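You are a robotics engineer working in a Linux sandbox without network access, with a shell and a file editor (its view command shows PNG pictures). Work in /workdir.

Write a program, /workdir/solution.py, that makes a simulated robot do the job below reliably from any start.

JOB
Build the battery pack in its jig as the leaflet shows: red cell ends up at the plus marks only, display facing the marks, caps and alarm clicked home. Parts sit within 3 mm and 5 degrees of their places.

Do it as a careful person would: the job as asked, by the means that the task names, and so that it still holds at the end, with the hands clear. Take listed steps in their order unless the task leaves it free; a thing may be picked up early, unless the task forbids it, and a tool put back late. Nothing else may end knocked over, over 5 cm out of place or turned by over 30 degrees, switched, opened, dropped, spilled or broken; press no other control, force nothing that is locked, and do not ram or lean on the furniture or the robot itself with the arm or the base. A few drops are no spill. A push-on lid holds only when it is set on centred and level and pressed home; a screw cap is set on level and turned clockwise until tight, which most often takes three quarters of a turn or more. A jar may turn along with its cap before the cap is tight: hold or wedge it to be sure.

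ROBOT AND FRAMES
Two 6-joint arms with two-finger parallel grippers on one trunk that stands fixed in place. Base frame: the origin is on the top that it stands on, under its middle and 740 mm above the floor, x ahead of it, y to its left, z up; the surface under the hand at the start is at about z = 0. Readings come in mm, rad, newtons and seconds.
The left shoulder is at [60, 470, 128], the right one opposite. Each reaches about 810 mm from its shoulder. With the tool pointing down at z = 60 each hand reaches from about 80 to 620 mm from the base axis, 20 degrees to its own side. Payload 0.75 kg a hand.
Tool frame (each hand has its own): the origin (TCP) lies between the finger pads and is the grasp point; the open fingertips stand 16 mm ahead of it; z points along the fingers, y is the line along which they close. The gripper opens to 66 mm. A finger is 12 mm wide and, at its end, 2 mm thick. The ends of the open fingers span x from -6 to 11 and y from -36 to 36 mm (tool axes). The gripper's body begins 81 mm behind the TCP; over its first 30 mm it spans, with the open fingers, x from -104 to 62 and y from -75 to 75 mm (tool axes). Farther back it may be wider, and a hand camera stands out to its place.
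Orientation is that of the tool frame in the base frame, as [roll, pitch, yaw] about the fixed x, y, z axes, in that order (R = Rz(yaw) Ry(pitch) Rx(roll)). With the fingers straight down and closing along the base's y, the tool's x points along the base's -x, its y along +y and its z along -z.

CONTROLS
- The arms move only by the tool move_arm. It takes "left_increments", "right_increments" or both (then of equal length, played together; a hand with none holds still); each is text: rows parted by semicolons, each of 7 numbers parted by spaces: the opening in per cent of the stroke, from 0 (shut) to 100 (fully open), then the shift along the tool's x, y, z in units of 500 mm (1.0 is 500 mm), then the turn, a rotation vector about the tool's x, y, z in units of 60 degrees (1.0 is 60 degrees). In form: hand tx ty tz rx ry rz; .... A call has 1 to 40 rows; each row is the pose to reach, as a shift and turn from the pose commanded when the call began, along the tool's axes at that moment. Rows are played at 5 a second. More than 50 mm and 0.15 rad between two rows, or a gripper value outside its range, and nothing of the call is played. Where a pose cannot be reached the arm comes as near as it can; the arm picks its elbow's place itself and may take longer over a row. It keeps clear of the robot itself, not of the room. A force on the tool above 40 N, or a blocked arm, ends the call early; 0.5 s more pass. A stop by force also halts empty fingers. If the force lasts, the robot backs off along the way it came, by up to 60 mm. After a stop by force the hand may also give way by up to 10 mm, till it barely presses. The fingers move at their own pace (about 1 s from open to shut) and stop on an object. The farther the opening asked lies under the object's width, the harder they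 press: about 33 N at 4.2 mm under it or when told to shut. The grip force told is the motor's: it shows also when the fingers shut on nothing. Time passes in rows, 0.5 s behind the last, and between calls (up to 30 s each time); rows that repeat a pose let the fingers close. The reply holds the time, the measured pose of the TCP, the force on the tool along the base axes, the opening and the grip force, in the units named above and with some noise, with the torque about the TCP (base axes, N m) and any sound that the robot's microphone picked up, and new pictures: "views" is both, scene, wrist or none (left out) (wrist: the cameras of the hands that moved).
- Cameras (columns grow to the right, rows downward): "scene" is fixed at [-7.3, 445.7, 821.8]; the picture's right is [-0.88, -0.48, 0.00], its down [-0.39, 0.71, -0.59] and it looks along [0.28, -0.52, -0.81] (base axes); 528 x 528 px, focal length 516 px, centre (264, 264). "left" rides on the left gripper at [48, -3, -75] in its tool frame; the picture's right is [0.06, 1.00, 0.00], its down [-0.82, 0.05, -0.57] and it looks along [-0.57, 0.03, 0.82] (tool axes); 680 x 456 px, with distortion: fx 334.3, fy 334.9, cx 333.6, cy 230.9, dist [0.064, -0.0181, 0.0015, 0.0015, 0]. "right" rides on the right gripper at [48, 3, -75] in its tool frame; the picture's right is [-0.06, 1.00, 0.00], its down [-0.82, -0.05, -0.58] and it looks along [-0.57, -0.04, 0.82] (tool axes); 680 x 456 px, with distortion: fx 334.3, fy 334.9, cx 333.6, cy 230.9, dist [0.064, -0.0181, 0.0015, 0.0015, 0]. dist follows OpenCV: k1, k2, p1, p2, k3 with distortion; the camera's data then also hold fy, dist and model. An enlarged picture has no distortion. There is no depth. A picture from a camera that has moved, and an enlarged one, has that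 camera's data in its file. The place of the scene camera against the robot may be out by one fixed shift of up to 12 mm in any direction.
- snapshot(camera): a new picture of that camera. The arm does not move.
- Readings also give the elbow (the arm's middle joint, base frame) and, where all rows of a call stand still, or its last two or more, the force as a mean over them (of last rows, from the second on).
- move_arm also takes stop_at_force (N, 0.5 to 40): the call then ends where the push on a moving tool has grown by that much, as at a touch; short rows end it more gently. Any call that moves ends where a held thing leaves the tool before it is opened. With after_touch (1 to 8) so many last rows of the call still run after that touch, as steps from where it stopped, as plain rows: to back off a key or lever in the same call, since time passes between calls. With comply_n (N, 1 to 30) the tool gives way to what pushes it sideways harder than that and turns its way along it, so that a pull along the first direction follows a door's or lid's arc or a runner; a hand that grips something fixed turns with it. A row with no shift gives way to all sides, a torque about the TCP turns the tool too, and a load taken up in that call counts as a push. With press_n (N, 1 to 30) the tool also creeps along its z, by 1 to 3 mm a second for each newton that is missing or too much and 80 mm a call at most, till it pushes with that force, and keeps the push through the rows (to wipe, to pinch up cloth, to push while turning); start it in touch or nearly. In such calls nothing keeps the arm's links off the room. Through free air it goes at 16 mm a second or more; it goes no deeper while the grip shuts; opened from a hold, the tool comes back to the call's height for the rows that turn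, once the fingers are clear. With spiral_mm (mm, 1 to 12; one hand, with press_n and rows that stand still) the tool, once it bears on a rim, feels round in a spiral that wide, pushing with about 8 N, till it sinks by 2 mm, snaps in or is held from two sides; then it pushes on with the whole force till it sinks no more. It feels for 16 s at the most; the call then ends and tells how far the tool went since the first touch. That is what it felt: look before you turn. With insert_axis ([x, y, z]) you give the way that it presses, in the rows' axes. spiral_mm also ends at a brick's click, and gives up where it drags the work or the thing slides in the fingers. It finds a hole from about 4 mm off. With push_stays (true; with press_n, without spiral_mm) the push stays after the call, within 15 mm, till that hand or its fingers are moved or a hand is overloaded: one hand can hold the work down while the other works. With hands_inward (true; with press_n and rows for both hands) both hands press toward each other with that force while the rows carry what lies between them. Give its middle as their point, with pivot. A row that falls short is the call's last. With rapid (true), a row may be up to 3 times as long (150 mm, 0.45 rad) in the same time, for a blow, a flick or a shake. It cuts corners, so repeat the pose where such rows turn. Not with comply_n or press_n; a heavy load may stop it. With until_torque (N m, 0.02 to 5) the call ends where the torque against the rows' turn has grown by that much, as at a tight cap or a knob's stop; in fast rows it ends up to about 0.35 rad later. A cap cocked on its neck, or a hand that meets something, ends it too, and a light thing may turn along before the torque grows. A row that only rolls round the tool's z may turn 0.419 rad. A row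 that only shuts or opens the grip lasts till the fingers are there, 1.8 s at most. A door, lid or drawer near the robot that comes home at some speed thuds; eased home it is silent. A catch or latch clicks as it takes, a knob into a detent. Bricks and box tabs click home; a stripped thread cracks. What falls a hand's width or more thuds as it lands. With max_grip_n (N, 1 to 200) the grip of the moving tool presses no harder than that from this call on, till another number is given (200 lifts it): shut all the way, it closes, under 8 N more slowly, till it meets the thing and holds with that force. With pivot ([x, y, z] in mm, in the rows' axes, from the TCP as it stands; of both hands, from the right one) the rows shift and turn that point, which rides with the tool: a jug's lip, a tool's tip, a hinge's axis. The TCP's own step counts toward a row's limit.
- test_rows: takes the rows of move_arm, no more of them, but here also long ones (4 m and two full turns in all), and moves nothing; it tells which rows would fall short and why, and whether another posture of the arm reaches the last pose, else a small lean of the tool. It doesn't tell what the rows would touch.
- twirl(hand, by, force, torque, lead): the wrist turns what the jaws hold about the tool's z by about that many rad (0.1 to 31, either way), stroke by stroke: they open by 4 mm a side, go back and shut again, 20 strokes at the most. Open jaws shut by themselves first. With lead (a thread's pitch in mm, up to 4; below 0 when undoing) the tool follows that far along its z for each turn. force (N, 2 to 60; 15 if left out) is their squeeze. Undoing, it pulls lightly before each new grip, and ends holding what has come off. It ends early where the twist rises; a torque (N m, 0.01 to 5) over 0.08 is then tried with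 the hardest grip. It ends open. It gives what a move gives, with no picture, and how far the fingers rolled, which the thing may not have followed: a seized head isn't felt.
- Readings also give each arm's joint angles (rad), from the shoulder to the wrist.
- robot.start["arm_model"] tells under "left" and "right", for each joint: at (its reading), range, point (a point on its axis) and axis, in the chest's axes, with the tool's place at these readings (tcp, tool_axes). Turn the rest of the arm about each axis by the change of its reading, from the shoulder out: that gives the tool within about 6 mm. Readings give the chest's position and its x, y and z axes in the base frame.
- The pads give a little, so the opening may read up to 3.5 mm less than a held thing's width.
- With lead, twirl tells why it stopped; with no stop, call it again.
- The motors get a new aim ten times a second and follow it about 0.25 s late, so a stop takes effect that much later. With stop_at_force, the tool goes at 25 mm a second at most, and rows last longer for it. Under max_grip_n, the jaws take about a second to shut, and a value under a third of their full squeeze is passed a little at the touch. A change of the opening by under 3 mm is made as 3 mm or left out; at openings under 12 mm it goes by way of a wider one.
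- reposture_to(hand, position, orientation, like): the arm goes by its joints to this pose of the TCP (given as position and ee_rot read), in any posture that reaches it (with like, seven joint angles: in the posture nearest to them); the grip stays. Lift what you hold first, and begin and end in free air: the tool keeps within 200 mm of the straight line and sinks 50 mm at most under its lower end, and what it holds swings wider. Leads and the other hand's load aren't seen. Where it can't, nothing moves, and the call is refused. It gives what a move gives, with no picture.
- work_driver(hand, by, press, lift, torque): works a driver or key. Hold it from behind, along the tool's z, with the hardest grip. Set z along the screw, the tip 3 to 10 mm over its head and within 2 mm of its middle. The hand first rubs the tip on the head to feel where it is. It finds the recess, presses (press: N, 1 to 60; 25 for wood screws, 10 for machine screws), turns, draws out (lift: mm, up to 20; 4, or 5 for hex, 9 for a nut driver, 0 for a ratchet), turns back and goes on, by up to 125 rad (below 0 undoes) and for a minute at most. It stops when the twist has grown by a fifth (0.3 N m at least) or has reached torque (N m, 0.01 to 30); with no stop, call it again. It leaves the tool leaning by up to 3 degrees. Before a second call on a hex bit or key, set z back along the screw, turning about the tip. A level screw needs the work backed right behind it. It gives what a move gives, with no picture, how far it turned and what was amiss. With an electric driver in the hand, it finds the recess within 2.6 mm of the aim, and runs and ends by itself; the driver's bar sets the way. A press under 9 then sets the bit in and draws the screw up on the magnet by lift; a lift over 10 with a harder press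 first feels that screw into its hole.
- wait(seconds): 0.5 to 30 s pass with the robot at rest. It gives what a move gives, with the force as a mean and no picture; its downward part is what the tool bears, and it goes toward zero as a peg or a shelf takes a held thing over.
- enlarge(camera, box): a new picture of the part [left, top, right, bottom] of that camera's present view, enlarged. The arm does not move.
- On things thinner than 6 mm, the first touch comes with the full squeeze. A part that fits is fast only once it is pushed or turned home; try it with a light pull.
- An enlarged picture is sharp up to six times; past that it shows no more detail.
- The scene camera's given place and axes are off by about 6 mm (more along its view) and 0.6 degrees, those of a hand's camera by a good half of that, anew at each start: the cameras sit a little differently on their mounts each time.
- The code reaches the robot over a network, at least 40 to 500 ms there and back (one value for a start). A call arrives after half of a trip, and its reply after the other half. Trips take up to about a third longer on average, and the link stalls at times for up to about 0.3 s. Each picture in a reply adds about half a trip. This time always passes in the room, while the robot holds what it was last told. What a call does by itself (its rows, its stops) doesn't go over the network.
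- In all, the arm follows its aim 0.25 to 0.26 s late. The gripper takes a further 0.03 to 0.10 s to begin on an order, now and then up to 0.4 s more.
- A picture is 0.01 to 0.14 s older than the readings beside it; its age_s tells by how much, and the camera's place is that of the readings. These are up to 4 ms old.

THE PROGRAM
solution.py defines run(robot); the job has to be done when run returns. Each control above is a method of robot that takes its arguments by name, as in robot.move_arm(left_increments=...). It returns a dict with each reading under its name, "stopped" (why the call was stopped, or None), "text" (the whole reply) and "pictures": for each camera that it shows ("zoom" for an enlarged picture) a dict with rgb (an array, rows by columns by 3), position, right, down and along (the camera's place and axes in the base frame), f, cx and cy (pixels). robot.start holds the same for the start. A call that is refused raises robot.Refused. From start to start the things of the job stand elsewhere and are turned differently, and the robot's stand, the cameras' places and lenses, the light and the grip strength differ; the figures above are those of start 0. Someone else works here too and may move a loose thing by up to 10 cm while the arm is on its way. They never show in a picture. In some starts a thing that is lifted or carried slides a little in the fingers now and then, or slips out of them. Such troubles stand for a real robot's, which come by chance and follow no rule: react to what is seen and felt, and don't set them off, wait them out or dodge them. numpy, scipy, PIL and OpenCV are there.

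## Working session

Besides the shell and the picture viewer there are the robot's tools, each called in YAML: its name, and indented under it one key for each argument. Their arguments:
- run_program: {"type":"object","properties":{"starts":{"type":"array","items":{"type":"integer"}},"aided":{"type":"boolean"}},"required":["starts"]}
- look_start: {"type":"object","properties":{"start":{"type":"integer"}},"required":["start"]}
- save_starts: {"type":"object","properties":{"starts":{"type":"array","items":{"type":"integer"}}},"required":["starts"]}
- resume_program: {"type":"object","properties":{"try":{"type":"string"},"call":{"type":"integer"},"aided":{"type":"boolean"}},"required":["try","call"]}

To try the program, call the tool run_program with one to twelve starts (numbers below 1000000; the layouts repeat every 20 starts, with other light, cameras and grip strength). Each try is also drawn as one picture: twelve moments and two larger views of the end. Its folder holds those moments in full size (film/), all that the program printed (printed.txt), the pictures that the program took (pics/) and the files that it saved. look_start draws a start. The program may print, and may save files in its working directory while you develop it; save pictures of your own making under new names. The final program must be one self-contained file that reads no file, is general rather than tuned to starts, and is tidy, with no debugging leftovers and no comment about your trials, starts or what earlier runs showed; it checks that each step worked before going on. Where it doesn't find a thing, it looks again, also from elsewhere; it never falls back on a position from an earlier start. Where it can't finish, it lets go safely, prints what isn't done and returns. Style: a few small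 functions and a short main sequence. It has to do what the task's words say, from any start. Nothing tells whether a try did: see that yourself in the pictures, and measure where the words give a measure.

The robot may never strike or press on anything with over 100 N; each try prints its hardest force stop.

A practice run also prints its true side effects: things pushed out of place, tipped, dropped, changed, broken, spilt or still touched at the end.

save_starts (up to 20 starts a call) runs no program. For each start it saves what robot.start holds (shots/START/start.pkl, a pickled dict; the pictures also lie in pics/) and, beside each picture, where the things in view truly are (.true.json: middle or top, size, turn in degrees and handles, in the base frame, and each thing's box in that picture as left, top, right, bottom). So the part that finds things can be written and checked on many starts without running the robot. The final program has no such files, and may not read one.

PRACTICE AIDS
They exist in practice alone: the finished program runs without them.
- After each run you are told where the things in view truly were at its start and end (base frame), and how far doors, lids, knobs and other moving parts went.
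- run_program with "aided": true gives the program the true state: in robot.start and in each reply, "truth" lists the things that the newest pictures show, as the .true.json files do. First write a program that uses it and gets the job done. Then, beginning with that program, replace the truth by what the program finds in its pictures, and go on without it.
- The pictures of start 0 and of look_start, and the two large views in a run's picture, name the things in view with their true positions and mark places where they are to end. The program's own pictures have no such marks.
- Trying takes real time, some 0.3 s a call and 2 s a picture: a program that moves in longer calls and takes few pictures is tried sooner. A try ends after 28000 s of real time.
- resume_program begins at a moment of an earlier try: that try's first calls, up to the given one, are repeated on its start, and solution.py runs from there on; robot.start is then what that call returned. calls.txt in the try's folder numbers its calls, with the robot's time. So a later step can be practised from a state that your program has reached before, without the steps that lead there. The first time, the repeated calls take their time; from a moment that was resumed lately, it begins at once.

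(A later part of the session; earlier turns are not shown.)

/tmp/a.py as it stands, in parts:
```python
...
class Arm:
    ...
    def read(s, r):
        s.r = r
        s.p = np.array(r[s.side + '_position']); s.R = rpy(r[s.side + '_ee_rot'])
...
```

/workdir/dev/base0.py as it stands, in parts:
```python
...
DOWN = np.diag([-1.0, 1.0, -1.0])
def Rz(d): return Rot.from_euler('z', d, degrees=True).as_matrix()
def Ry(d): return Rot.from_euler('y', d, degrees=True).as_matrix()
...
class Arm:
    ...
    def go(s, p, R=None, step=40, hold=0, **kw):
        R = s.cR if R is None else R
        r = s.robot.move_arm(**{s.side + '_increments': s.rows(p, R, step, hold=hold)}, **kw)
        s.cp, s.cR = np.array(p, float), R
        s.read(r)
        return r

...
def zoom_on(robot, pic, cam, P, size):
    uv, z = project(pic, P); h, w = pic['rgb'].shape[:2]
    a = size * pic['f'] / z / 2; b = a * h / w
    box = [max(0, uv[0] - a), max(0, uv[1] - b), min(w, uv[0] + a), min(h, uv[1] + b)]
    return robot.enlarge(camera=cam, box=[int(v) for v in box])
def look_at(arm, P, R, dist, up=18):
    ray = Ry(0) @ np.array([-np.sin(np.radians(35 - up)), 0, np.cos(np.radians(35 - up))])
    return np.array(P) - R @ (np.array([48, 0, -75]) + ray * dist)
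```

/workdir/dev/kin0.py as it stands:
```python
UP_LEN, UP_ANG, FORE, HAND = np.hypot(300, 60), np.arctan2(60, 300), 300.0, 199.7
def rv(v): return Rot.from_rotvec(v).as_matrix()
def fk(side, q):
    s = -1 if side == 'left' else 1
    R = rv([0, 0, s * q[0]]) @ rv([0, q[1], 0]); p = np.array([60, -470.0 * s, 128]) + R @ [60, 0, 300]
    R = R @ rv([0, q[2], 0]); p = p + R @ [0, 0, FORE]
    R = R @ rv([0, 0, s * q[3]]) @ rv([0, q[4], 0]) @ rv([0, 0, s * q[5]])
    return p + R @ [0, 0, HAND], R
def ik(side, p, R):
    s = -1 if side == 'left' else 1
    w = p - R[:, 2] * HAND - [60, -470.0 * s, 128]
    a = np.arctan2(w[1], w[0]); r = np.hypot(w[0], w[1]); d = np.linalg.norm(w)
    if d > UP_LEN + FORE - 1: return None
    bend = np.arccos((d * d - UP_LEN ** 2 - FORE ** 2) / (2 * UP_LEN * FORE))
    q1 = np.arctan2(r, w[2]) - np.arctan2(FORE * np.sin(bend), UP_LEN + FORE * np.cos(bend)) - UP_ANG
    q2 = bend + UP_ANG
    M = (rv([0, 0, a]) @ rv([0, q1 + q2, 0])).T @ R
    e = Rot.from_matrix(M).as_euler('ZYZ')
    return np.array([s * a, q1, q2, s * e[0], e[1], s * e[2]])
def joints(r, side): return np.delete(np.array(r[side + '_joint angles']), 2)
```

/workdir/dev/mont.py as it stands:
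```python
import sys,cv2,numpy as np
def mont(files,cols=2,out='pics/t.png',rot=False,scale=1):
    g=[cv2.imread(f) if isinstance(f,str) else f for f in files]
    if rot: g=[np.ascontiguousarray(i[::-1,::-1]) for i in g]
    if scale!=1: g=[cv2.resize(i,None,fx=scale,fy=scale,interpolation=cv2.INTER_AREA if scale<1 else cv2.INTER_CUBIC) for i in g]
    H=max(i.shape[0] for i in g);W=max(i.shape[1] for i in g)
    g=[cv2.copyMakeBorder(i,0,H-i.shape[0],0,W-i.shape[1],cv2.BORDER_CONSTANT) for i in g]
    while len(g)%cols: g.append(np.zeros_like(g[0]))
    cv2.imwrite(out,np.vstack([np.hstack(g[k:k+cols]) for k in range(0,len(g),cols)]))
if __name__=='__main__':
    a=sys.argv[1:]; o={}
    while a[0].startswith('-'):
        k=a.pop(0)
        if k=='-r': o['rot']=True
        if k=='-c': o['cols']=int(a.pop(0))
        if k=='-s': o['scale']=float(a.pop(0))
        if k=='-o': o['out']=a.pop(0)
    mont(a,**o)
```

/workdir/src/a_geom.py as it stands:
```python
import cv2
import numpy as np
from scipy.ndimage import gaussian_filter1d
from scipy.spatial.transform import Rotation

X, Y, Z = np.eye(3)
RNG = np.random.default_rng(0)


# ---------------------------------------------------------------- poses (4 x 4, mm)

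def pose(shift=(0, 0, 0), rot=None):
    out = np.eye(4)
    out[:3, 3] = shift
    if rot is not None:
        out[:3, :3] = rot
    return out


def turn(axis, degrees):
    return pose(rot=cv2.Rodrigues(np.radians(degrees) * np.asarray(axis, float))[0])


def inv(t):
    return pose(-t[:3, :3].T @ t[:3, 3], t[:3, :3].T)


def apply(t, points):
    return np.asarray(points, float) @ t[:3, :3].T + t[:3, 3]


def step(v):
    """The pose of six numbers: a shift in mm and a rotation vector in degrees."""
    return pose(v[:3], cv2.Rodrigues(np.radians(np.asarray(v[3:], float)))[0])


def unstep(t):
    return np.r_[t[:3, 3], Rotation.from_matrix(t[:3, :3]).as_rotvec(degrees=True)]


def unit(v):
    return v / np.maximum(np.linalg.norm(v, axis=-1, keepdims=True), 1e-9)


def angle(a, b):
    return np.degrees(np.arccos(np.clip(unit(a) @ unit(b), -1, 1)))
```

View /workdir/pics/t.png

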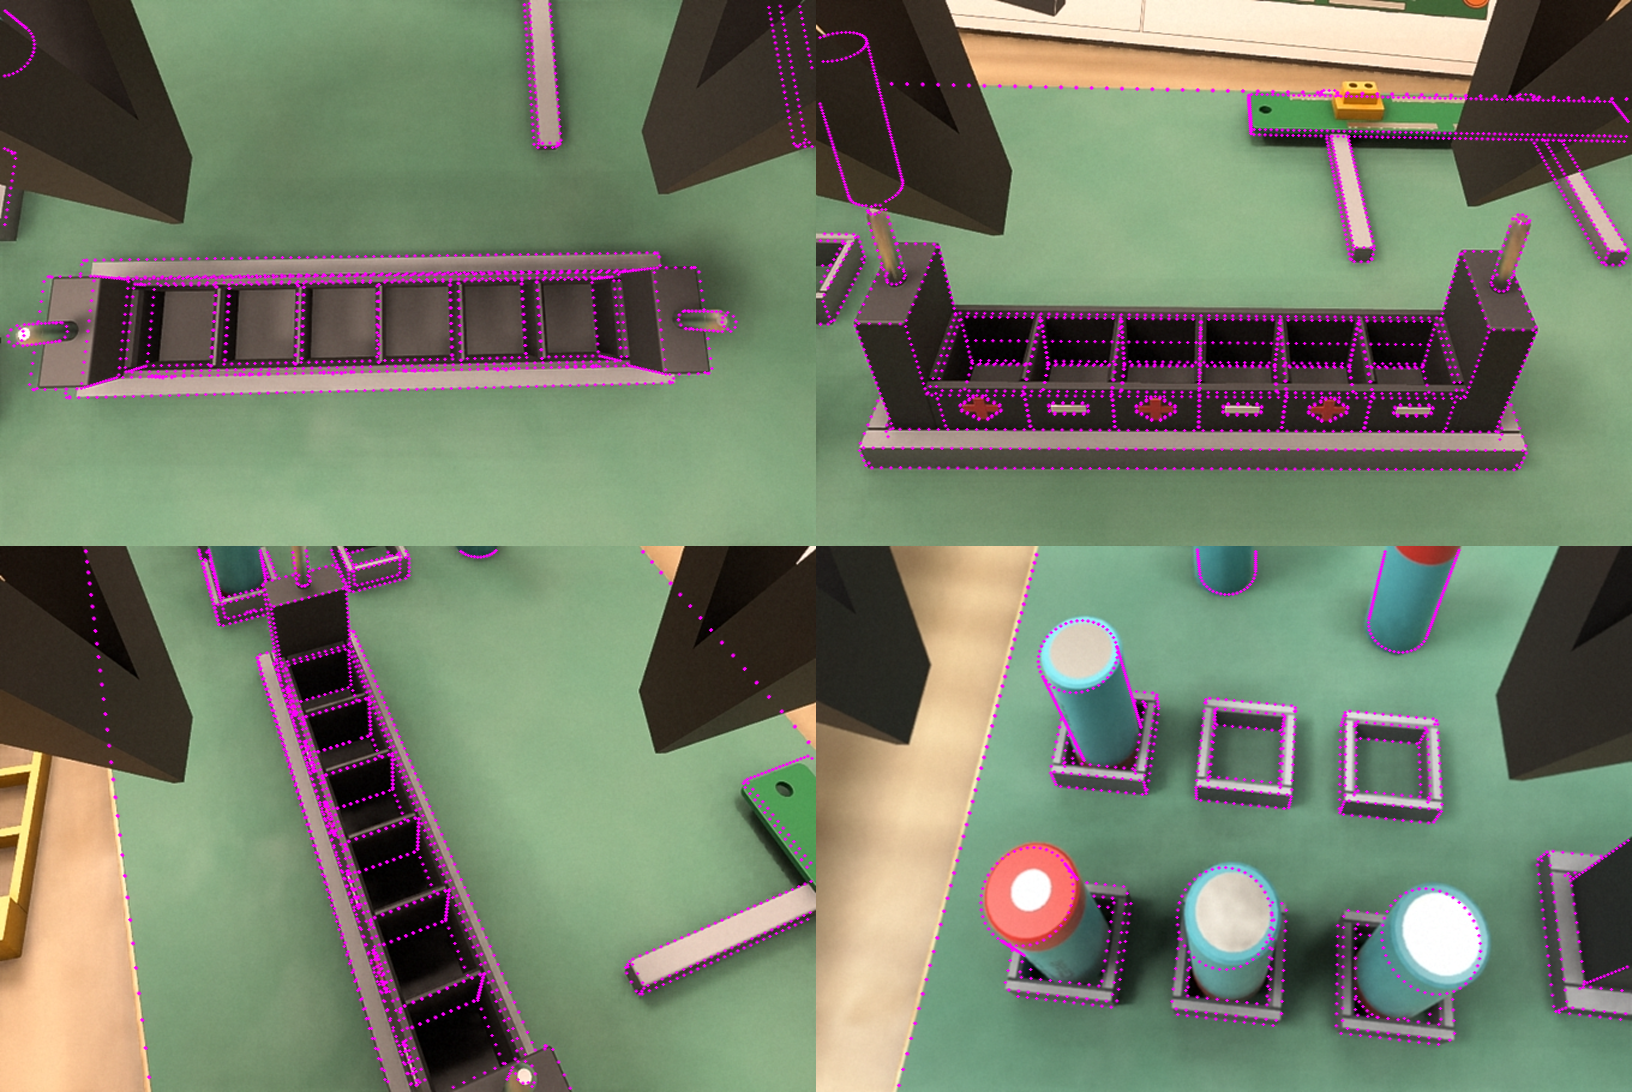

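```bash
cd /workdir; cat dev/base0.py dev/kin0.py > solution.py; cat >> solution.py <<'EOF'

def run(robot):
    L, R = Arm(robot, 'left'), Arm(robot, 'right')
    log = []
    def view(A, tag, P, Rm, dist, size, offs=((0, 0, 0),), up=14):
        r = A.go(look_at(A, P, Rm, dist, up), Rm, views='wrist', hold=3)
        pic = r['pictures'][A.side]
        z = [zoom_on(robot, pic, A.side, np.add(P, o), size)['pictures']['zoom'] for o in offs]
        log.append(dict(side=A.side, tag=tag, r=r, zooms=z)); print(tag, (A.p - A.cp).round(1), r['stopped'])
    Lh, Rh = ([250, 380, 300], Rz(-20) @ DOWN), ([250, -380, 300], Rz(20) @ DOWN)
    L.go(*Lh)
    T3 = [(0, -65, 0), (0, 0, 0), (0, 65, 0)]; T2 = [(0, -50, 0), (0, 50, 0)]
    if robot.start['left_position'][2] > 308:
        for Rm in (Ry(21), Ry(-15), Rz(20) @ Ry(-30), Rz(90) @ Ry(-5), Rz(160) @ Ry(-10)):
            view(R, 'case', [282, -25, 45], Rm @ DOWN, 250, 130, T3)
        for Rm in (Rz(100) @ Ry(0), Rz(20) @ Ry(-25), Ry(8)):
            view(R, 'pcb', [423, -137, 25], Rm @ DOWN, 200, 125, T2)
        for Rm in (Rz(0) @ Ry(-25), Rz(70) @ Ry(-20), Rz(160) @ Ry(-20)):
            view(R, 'alarm', [285, -215, 25], Rm @ DOWN, 190, 100)
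        for Rm in (Rz(140) @ Ry(-25), Rz(70) @ Ry(-30), Rz(30) @ Ry(10)):
            view(R, 'blue', [258, -297, 16], Rm @ DOWN, 180, 75)
        for Rm in (Rz(60) @ Ry(-30), Rz(30) @ Ry(10)):
            view(R, 'cap', [210, -204, 16], Rm @ DOWN, 180, 75)
        R.go([300, -170, 200], DOWN)
        for o in (100, 60, 30, 0, 100):
            R.open = o; r = R.go(R.cp, hold=7, views='wrist'); log.append(dict(side='right', tag='finger', r=r, zooms=[robot.enlarge(camera='right', box=[200, 100, 480, 288])['pictures']['zoom']]))
        R.go(*Rh)
        for Rm in (Rz(-10) @ Ry(15), Rz(-25) @ Ry(-25), Rz(-90) @ Ry(-10)):
            view(L, 'spacer', [165, 83, 8], Rm @ DOWN, 210, 125, [(-9, -50, 0), (9, 50, 0)])
        for Rm in (Rz(-10) @ Ry(-25), Rz(-90) @ Ry(0)):
            view(L, 'cell', [280, 162, 40], Rm @ DOWN, 260, 170)
        # the right hand as the left camera sees it
        Rm = Rz(-90) @ Ry(-55) @ DOWN
        L.go([300, 250, 300], Rz(-60) @ DOWN); L.go([300, 130, 260], Rm)
        for yaw in (0, 90, 180):
            R.go([300, -200, 170], Rz(yaw) @ DOWN)
            r = robot.snapshot(camera='left'); log.append(dict(side='left', tag='hand', r=r, pose=(R.p, R.R), zooms=[zoom_on(robot, r['pictures']['left'], 'left', R.p + [0, 0, 80], 420)['pictures']['zoom'], zoom_on(robot, r['pictures']['left'], 'left', R.p + [0, 0, 30], 200)['pictures']['zoom']]))
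    else:
        for Rm in (Rz(0) @ Ry(-25), Rz(64) @ Ry(10), Rz(150) @ Ry(-25), Rz(-30) @ Ry(-30)):
            view(R, 'alarm2', [314, -191, 16], Rm @ DOWN, 190, 100)
        for Rm in (Rz(0) @ Ry(-30), Rz(90) @ Ry(10), Rz(180) @ Ry(-25)):
            view(R, 'cap2', [182, -213, 8], Rm @ DOWN, 180, 75)
    pickle.dump(log, open('log.pkl', 'wb'))
EOF
```

```text
(no output)
```

run_program:
  starts: [0,2]

```text
start 0: the program ran to its end; ended at 117 s after 85 calls; force stops 0; side effects: none; picture: runs/005_start0/film.png
truly, at the start (base frame, mm): battery cell middle [265.0, 207.0, 44.0], turned -90.0 degrees; battery cell middle [265.0, 117.0, 44.0], turned -65.0 degrees; battery cell middle [397.0, 176.0, 44.0], turned 27.0 degrees; battery cell middle [265.0, 162.0, 44.0], turned -15.0 degrees; battery cell middle [379.0, 113.0, 44.0], turned 44.0 degrees; battery cell middle [325.0, 207.0, 44.0], turned 35.0 degrees; cell spacer middle [165.0, 83.0, 8.0], turned 80.0 degrees; contact board middle [423.0, -137.0, 27.0], turned -90.0 degrees; lock cap middle [201.0, -141.0, 16.0], turned 89.0 degrees; lock cap middle [210.0, -204.0, 16.0], turned 16.0 degrees; socket cap middle [258.0, -297.0, 16.0], turned 159.0 degrees; voltage alarm middle [285.0, -215.0, 25.0], turned -90.0 degrees; cell case middle [282.0, -25.0, 52.0], turned -90.0 degrees; green project board middle [327.0, -25.0, 12.0], turned -90.0 degrees; battery pack leaflet middle [599.0, 0.0, 133.0], turned -98.0 degrees; blue club t-shirt middle [342.0, 426.0, 39.0], its own corners (two of the hem, then the upper outer ends) [[347.0, 507.0, 6.0], [365.0, 431.0, 5.0], [244.0, 410.0, 5.0], [415.0, 487.0, 7.0]], the middle of its top edge [289.0, 334.0, 6.0], 17%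 lying open
truly, at the end (base frame, mm): battery cell middle [265.0, 207.0, 44.0], turned -90.0 degrees; battery cell middle [265.0, 117.0, 44.0], turned -65.0 degrees; battery cell middle [397.0, 176.0, 44.0], turned 27.0 degrees; battery cell middle [265.0, 162.0, 44.0], turned -15.0 degrees; battery cell middle [379.0, 113.0, 44.0], turned 44.0 degrees; battery cell middle [325.0, 207.0, 44.0], turned 35.0 degrees; cell spacer middle [165.0, 83.0, 8.0], turned 80.0 degrees; contact board middle [423.0, -137.0, 27.0], turned -90.0 degrees; lock cap middle [201.0, -141.0, 16.0], turned 89.0 degrees; lock cap middle [210.0, -204.0, 16.0], turned 16.0 degrees; socket cap middle [258.0, -297.0, 16.0], turned 159.0 degrees; voltage alarm middle [285.0, -215.0, 25.0], turned -90.0 degrees; cell case middle [282.0, -25.0, 52.0], turned -90.0 degrees; green project board middle [327.0, -25.0, 12.0], turned -90.0 degrees; landing pad middle [307.0, -463.0, 24.0], its own corners [[316.0, -469.0, 1.0], [233.0, -375.0, 10.0], [296.0, -412.0, 90.0], [411.0, -577.0, 1.0]], 19% lying open; battery pack leaflet middle [599.0, 0.0, 133.0], turned -98.0 degrees
case [ 5.3  8.4 -1.9] None
case [-1.3  3.4 -4.4] None
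case [ 0.2  0.2 -4. ] None
case [ 0.  -2.1  1.1] None
case [-0.5 -0.4  2.1] None
pcb [-0.2  0.4 -6.8] None
pcb [ 0.6 -0.1 -3.8] None
pcb [-0.3 -1.4  2.1] None
alarm [ 1.2  0.9 -0.3] None
alarm [-3.  -0.9 -0.5] None
alarm [-0.7 -1.   1. ] None
blue [-0.7  2.  -2.6] None
blue [-0.2  0.9  0.6] None
blue [-1.9 -0.9  1.1] None
cap [0.8 0.9 0.9] None
cap [-1.2 -1.2  1.1] None
spacer [0.3 3.1 0.6] None
spacer [ 1.9 -0.5 -3.8] None
spacer [-0.1  1.9 -0.5] None
cell [ 0.3  1.6 -5. ] None
cell [-0.7  1.3 -0.3] None

start 2: the program ran to its end; ended at 33 s after 15 calls; force stops 0; side effects: none; picture: runs/005_start2/film.png
truly, at the start (base frame, mm): battery cell middle [208.0, 220.0, 44.0], turned 58.0 degrees; battery cell middle [265.0, 117.0, 44.0], turned -65.0 degrees; battery cell middle [386.0, 155.0, 44.0], turned 147.0 degrees; battery cell middle [265.0, 162.0, 44.0], turned -15.0 degrees; battery cell middle [376.0, 105.0, 44.0], turned -15.0 degrees; battery cell middle [325.0, 207.0, 44.0], turned 35.0 degrees; cell spacer middle [363.0, -137.0, 26.0], turned -90.0 degrees; contact board middle [177.0, -72.0, 12.0], turned 94.0 degrees; lock cap middle [280.0, -173.0, 16.0], turned 93.0 degrees; lock cap middle [182.0, -213.0, 8.0], turned -94.0 degrees; socket cap middle [102.0, -209.0, 7.0], turned -26.0 degrees; voltage alarm middle [314.0, -191.0, 16.0], turned 64.0 degrees; cell case middle [282.0, -25.0, 52.0], turned -90.0 degrees; green project board middle [327.0, -25.0, 12.0], turned -90.0 degrees; blue club t-shirt middle [342.0, 426.0, 39.0], its own corners (two of the hem, then the upper outer ends) [[347.0, 507.0, 6.0], [365.0, 431.0, 5.0], [244.0, 410.0, 5.0], [415.0, 487.0, 7.0]], the middle of its top edge [289.0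, 334.0, 6.0], 17% lying open; battery pack leaflet middle [588.0, -16.0, 133.0], turned -87.0 degrees
truly, at the end (base frame, mm): battery cell middle [208.0, 220.0, 44.0], turned 58.0 degrees; battery cell middle [265.0, 117.0, 44.0], turned -65.0 degrees; battery cell middle [386.0, 155.0, 44.0], turned 147.0 degrees; battery cell middle [265.0, 162.0, 44.0], turned -15.0 degrees; battery cell middle [376.0, 105.0, 44.0], turned -15.0 degrees; battery cell middle [325.0, 207.0, 44.0], turned 35.0 degrees; cell spacer middle [363.0, -137.0, 26.0], turned -90.0 degrees; contact board middle [177.0, -72.0, 12.0], turned 94.0 degrees; lock cap middle [280.0, -173.0, 16.0], turned 93.0 degrees; lock cap middle [182.0, -213.0, 8.0], turned -94.0 degrees; socket cap middle [102.0, -209.0, 7.0], turned -26.0 degrees; voltage alarm middle [314.0, -191.0, 16.0], turned 64.0 degrees; cell case middle [282.0, -25.0, 52.0], turned -90.0 degrees; green project board middle [327.0, -25.0, 12.0], turned -90.0 degrees; landing pad middle [307.0, -463.0, 24.0], its own corners [[316.0, -469.0, 1.0], [233.0, -375.0, 10.0], [296.0, -412.0, 90.0], [411.0, -577.0, 1.0]], 19% lying open; blue club t-shirt middle [342.0, 426.0, 39.0], its own corners (two of the hem, then the upper outer ends) [[347.0, 507.0, 6.0], [365.0, 431.0, 5.0], [244.0, 410.0, 5.0], [415.0, 487.0, 7.0]], the middle of its top edge [289.0, 334.0, 6.0], 17% lying open
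alarm2 [ 0.3  0.7 -1.1] None
alarm2 [-3.  -0.5  1.5] None
alarm2 [-2.3 -1.   1.7] None
alarm2 [ 1.  -3.   1.4] None
cap2 [ 4.7 -1.4 -1. ] None
cap2 [-0.5 -1.8  0.4] None
cap2 [-0.6 -0.8  1.3] None
```

```bash
cd /workdir; ls runs; cat > /tmp/t.py <<'EOF'
exec(open('/workdir/dev/lib.py').read())
a=pickle.load(open(glob.glob('runs/005_start0/log.pkl')[0],'rb')); b=pickle.load(open(sorted(glob.glob('runs/*_start2/log.pkl'))[-1],'rb'))
mont([l['zooms'][k]['rgb'][:,:,::-1] for k in (0,1) for l in a if l['tag']=='hand'],cols=3,rot=True,scale=0.8)
mont([l['zooms'][0]['rgb'][:,:,::-1] for l in b]+[l['zooms'][0]['rgb'][:,:,::-1] for l in a if l['tag']=='cap'],cols=3,rot=True,scale=0.7,out='pics/u.png')
EOF
python3 /tmp/t.py
```

```text
002_start2
003_start0
004_start0
005_start0
005_start2
```

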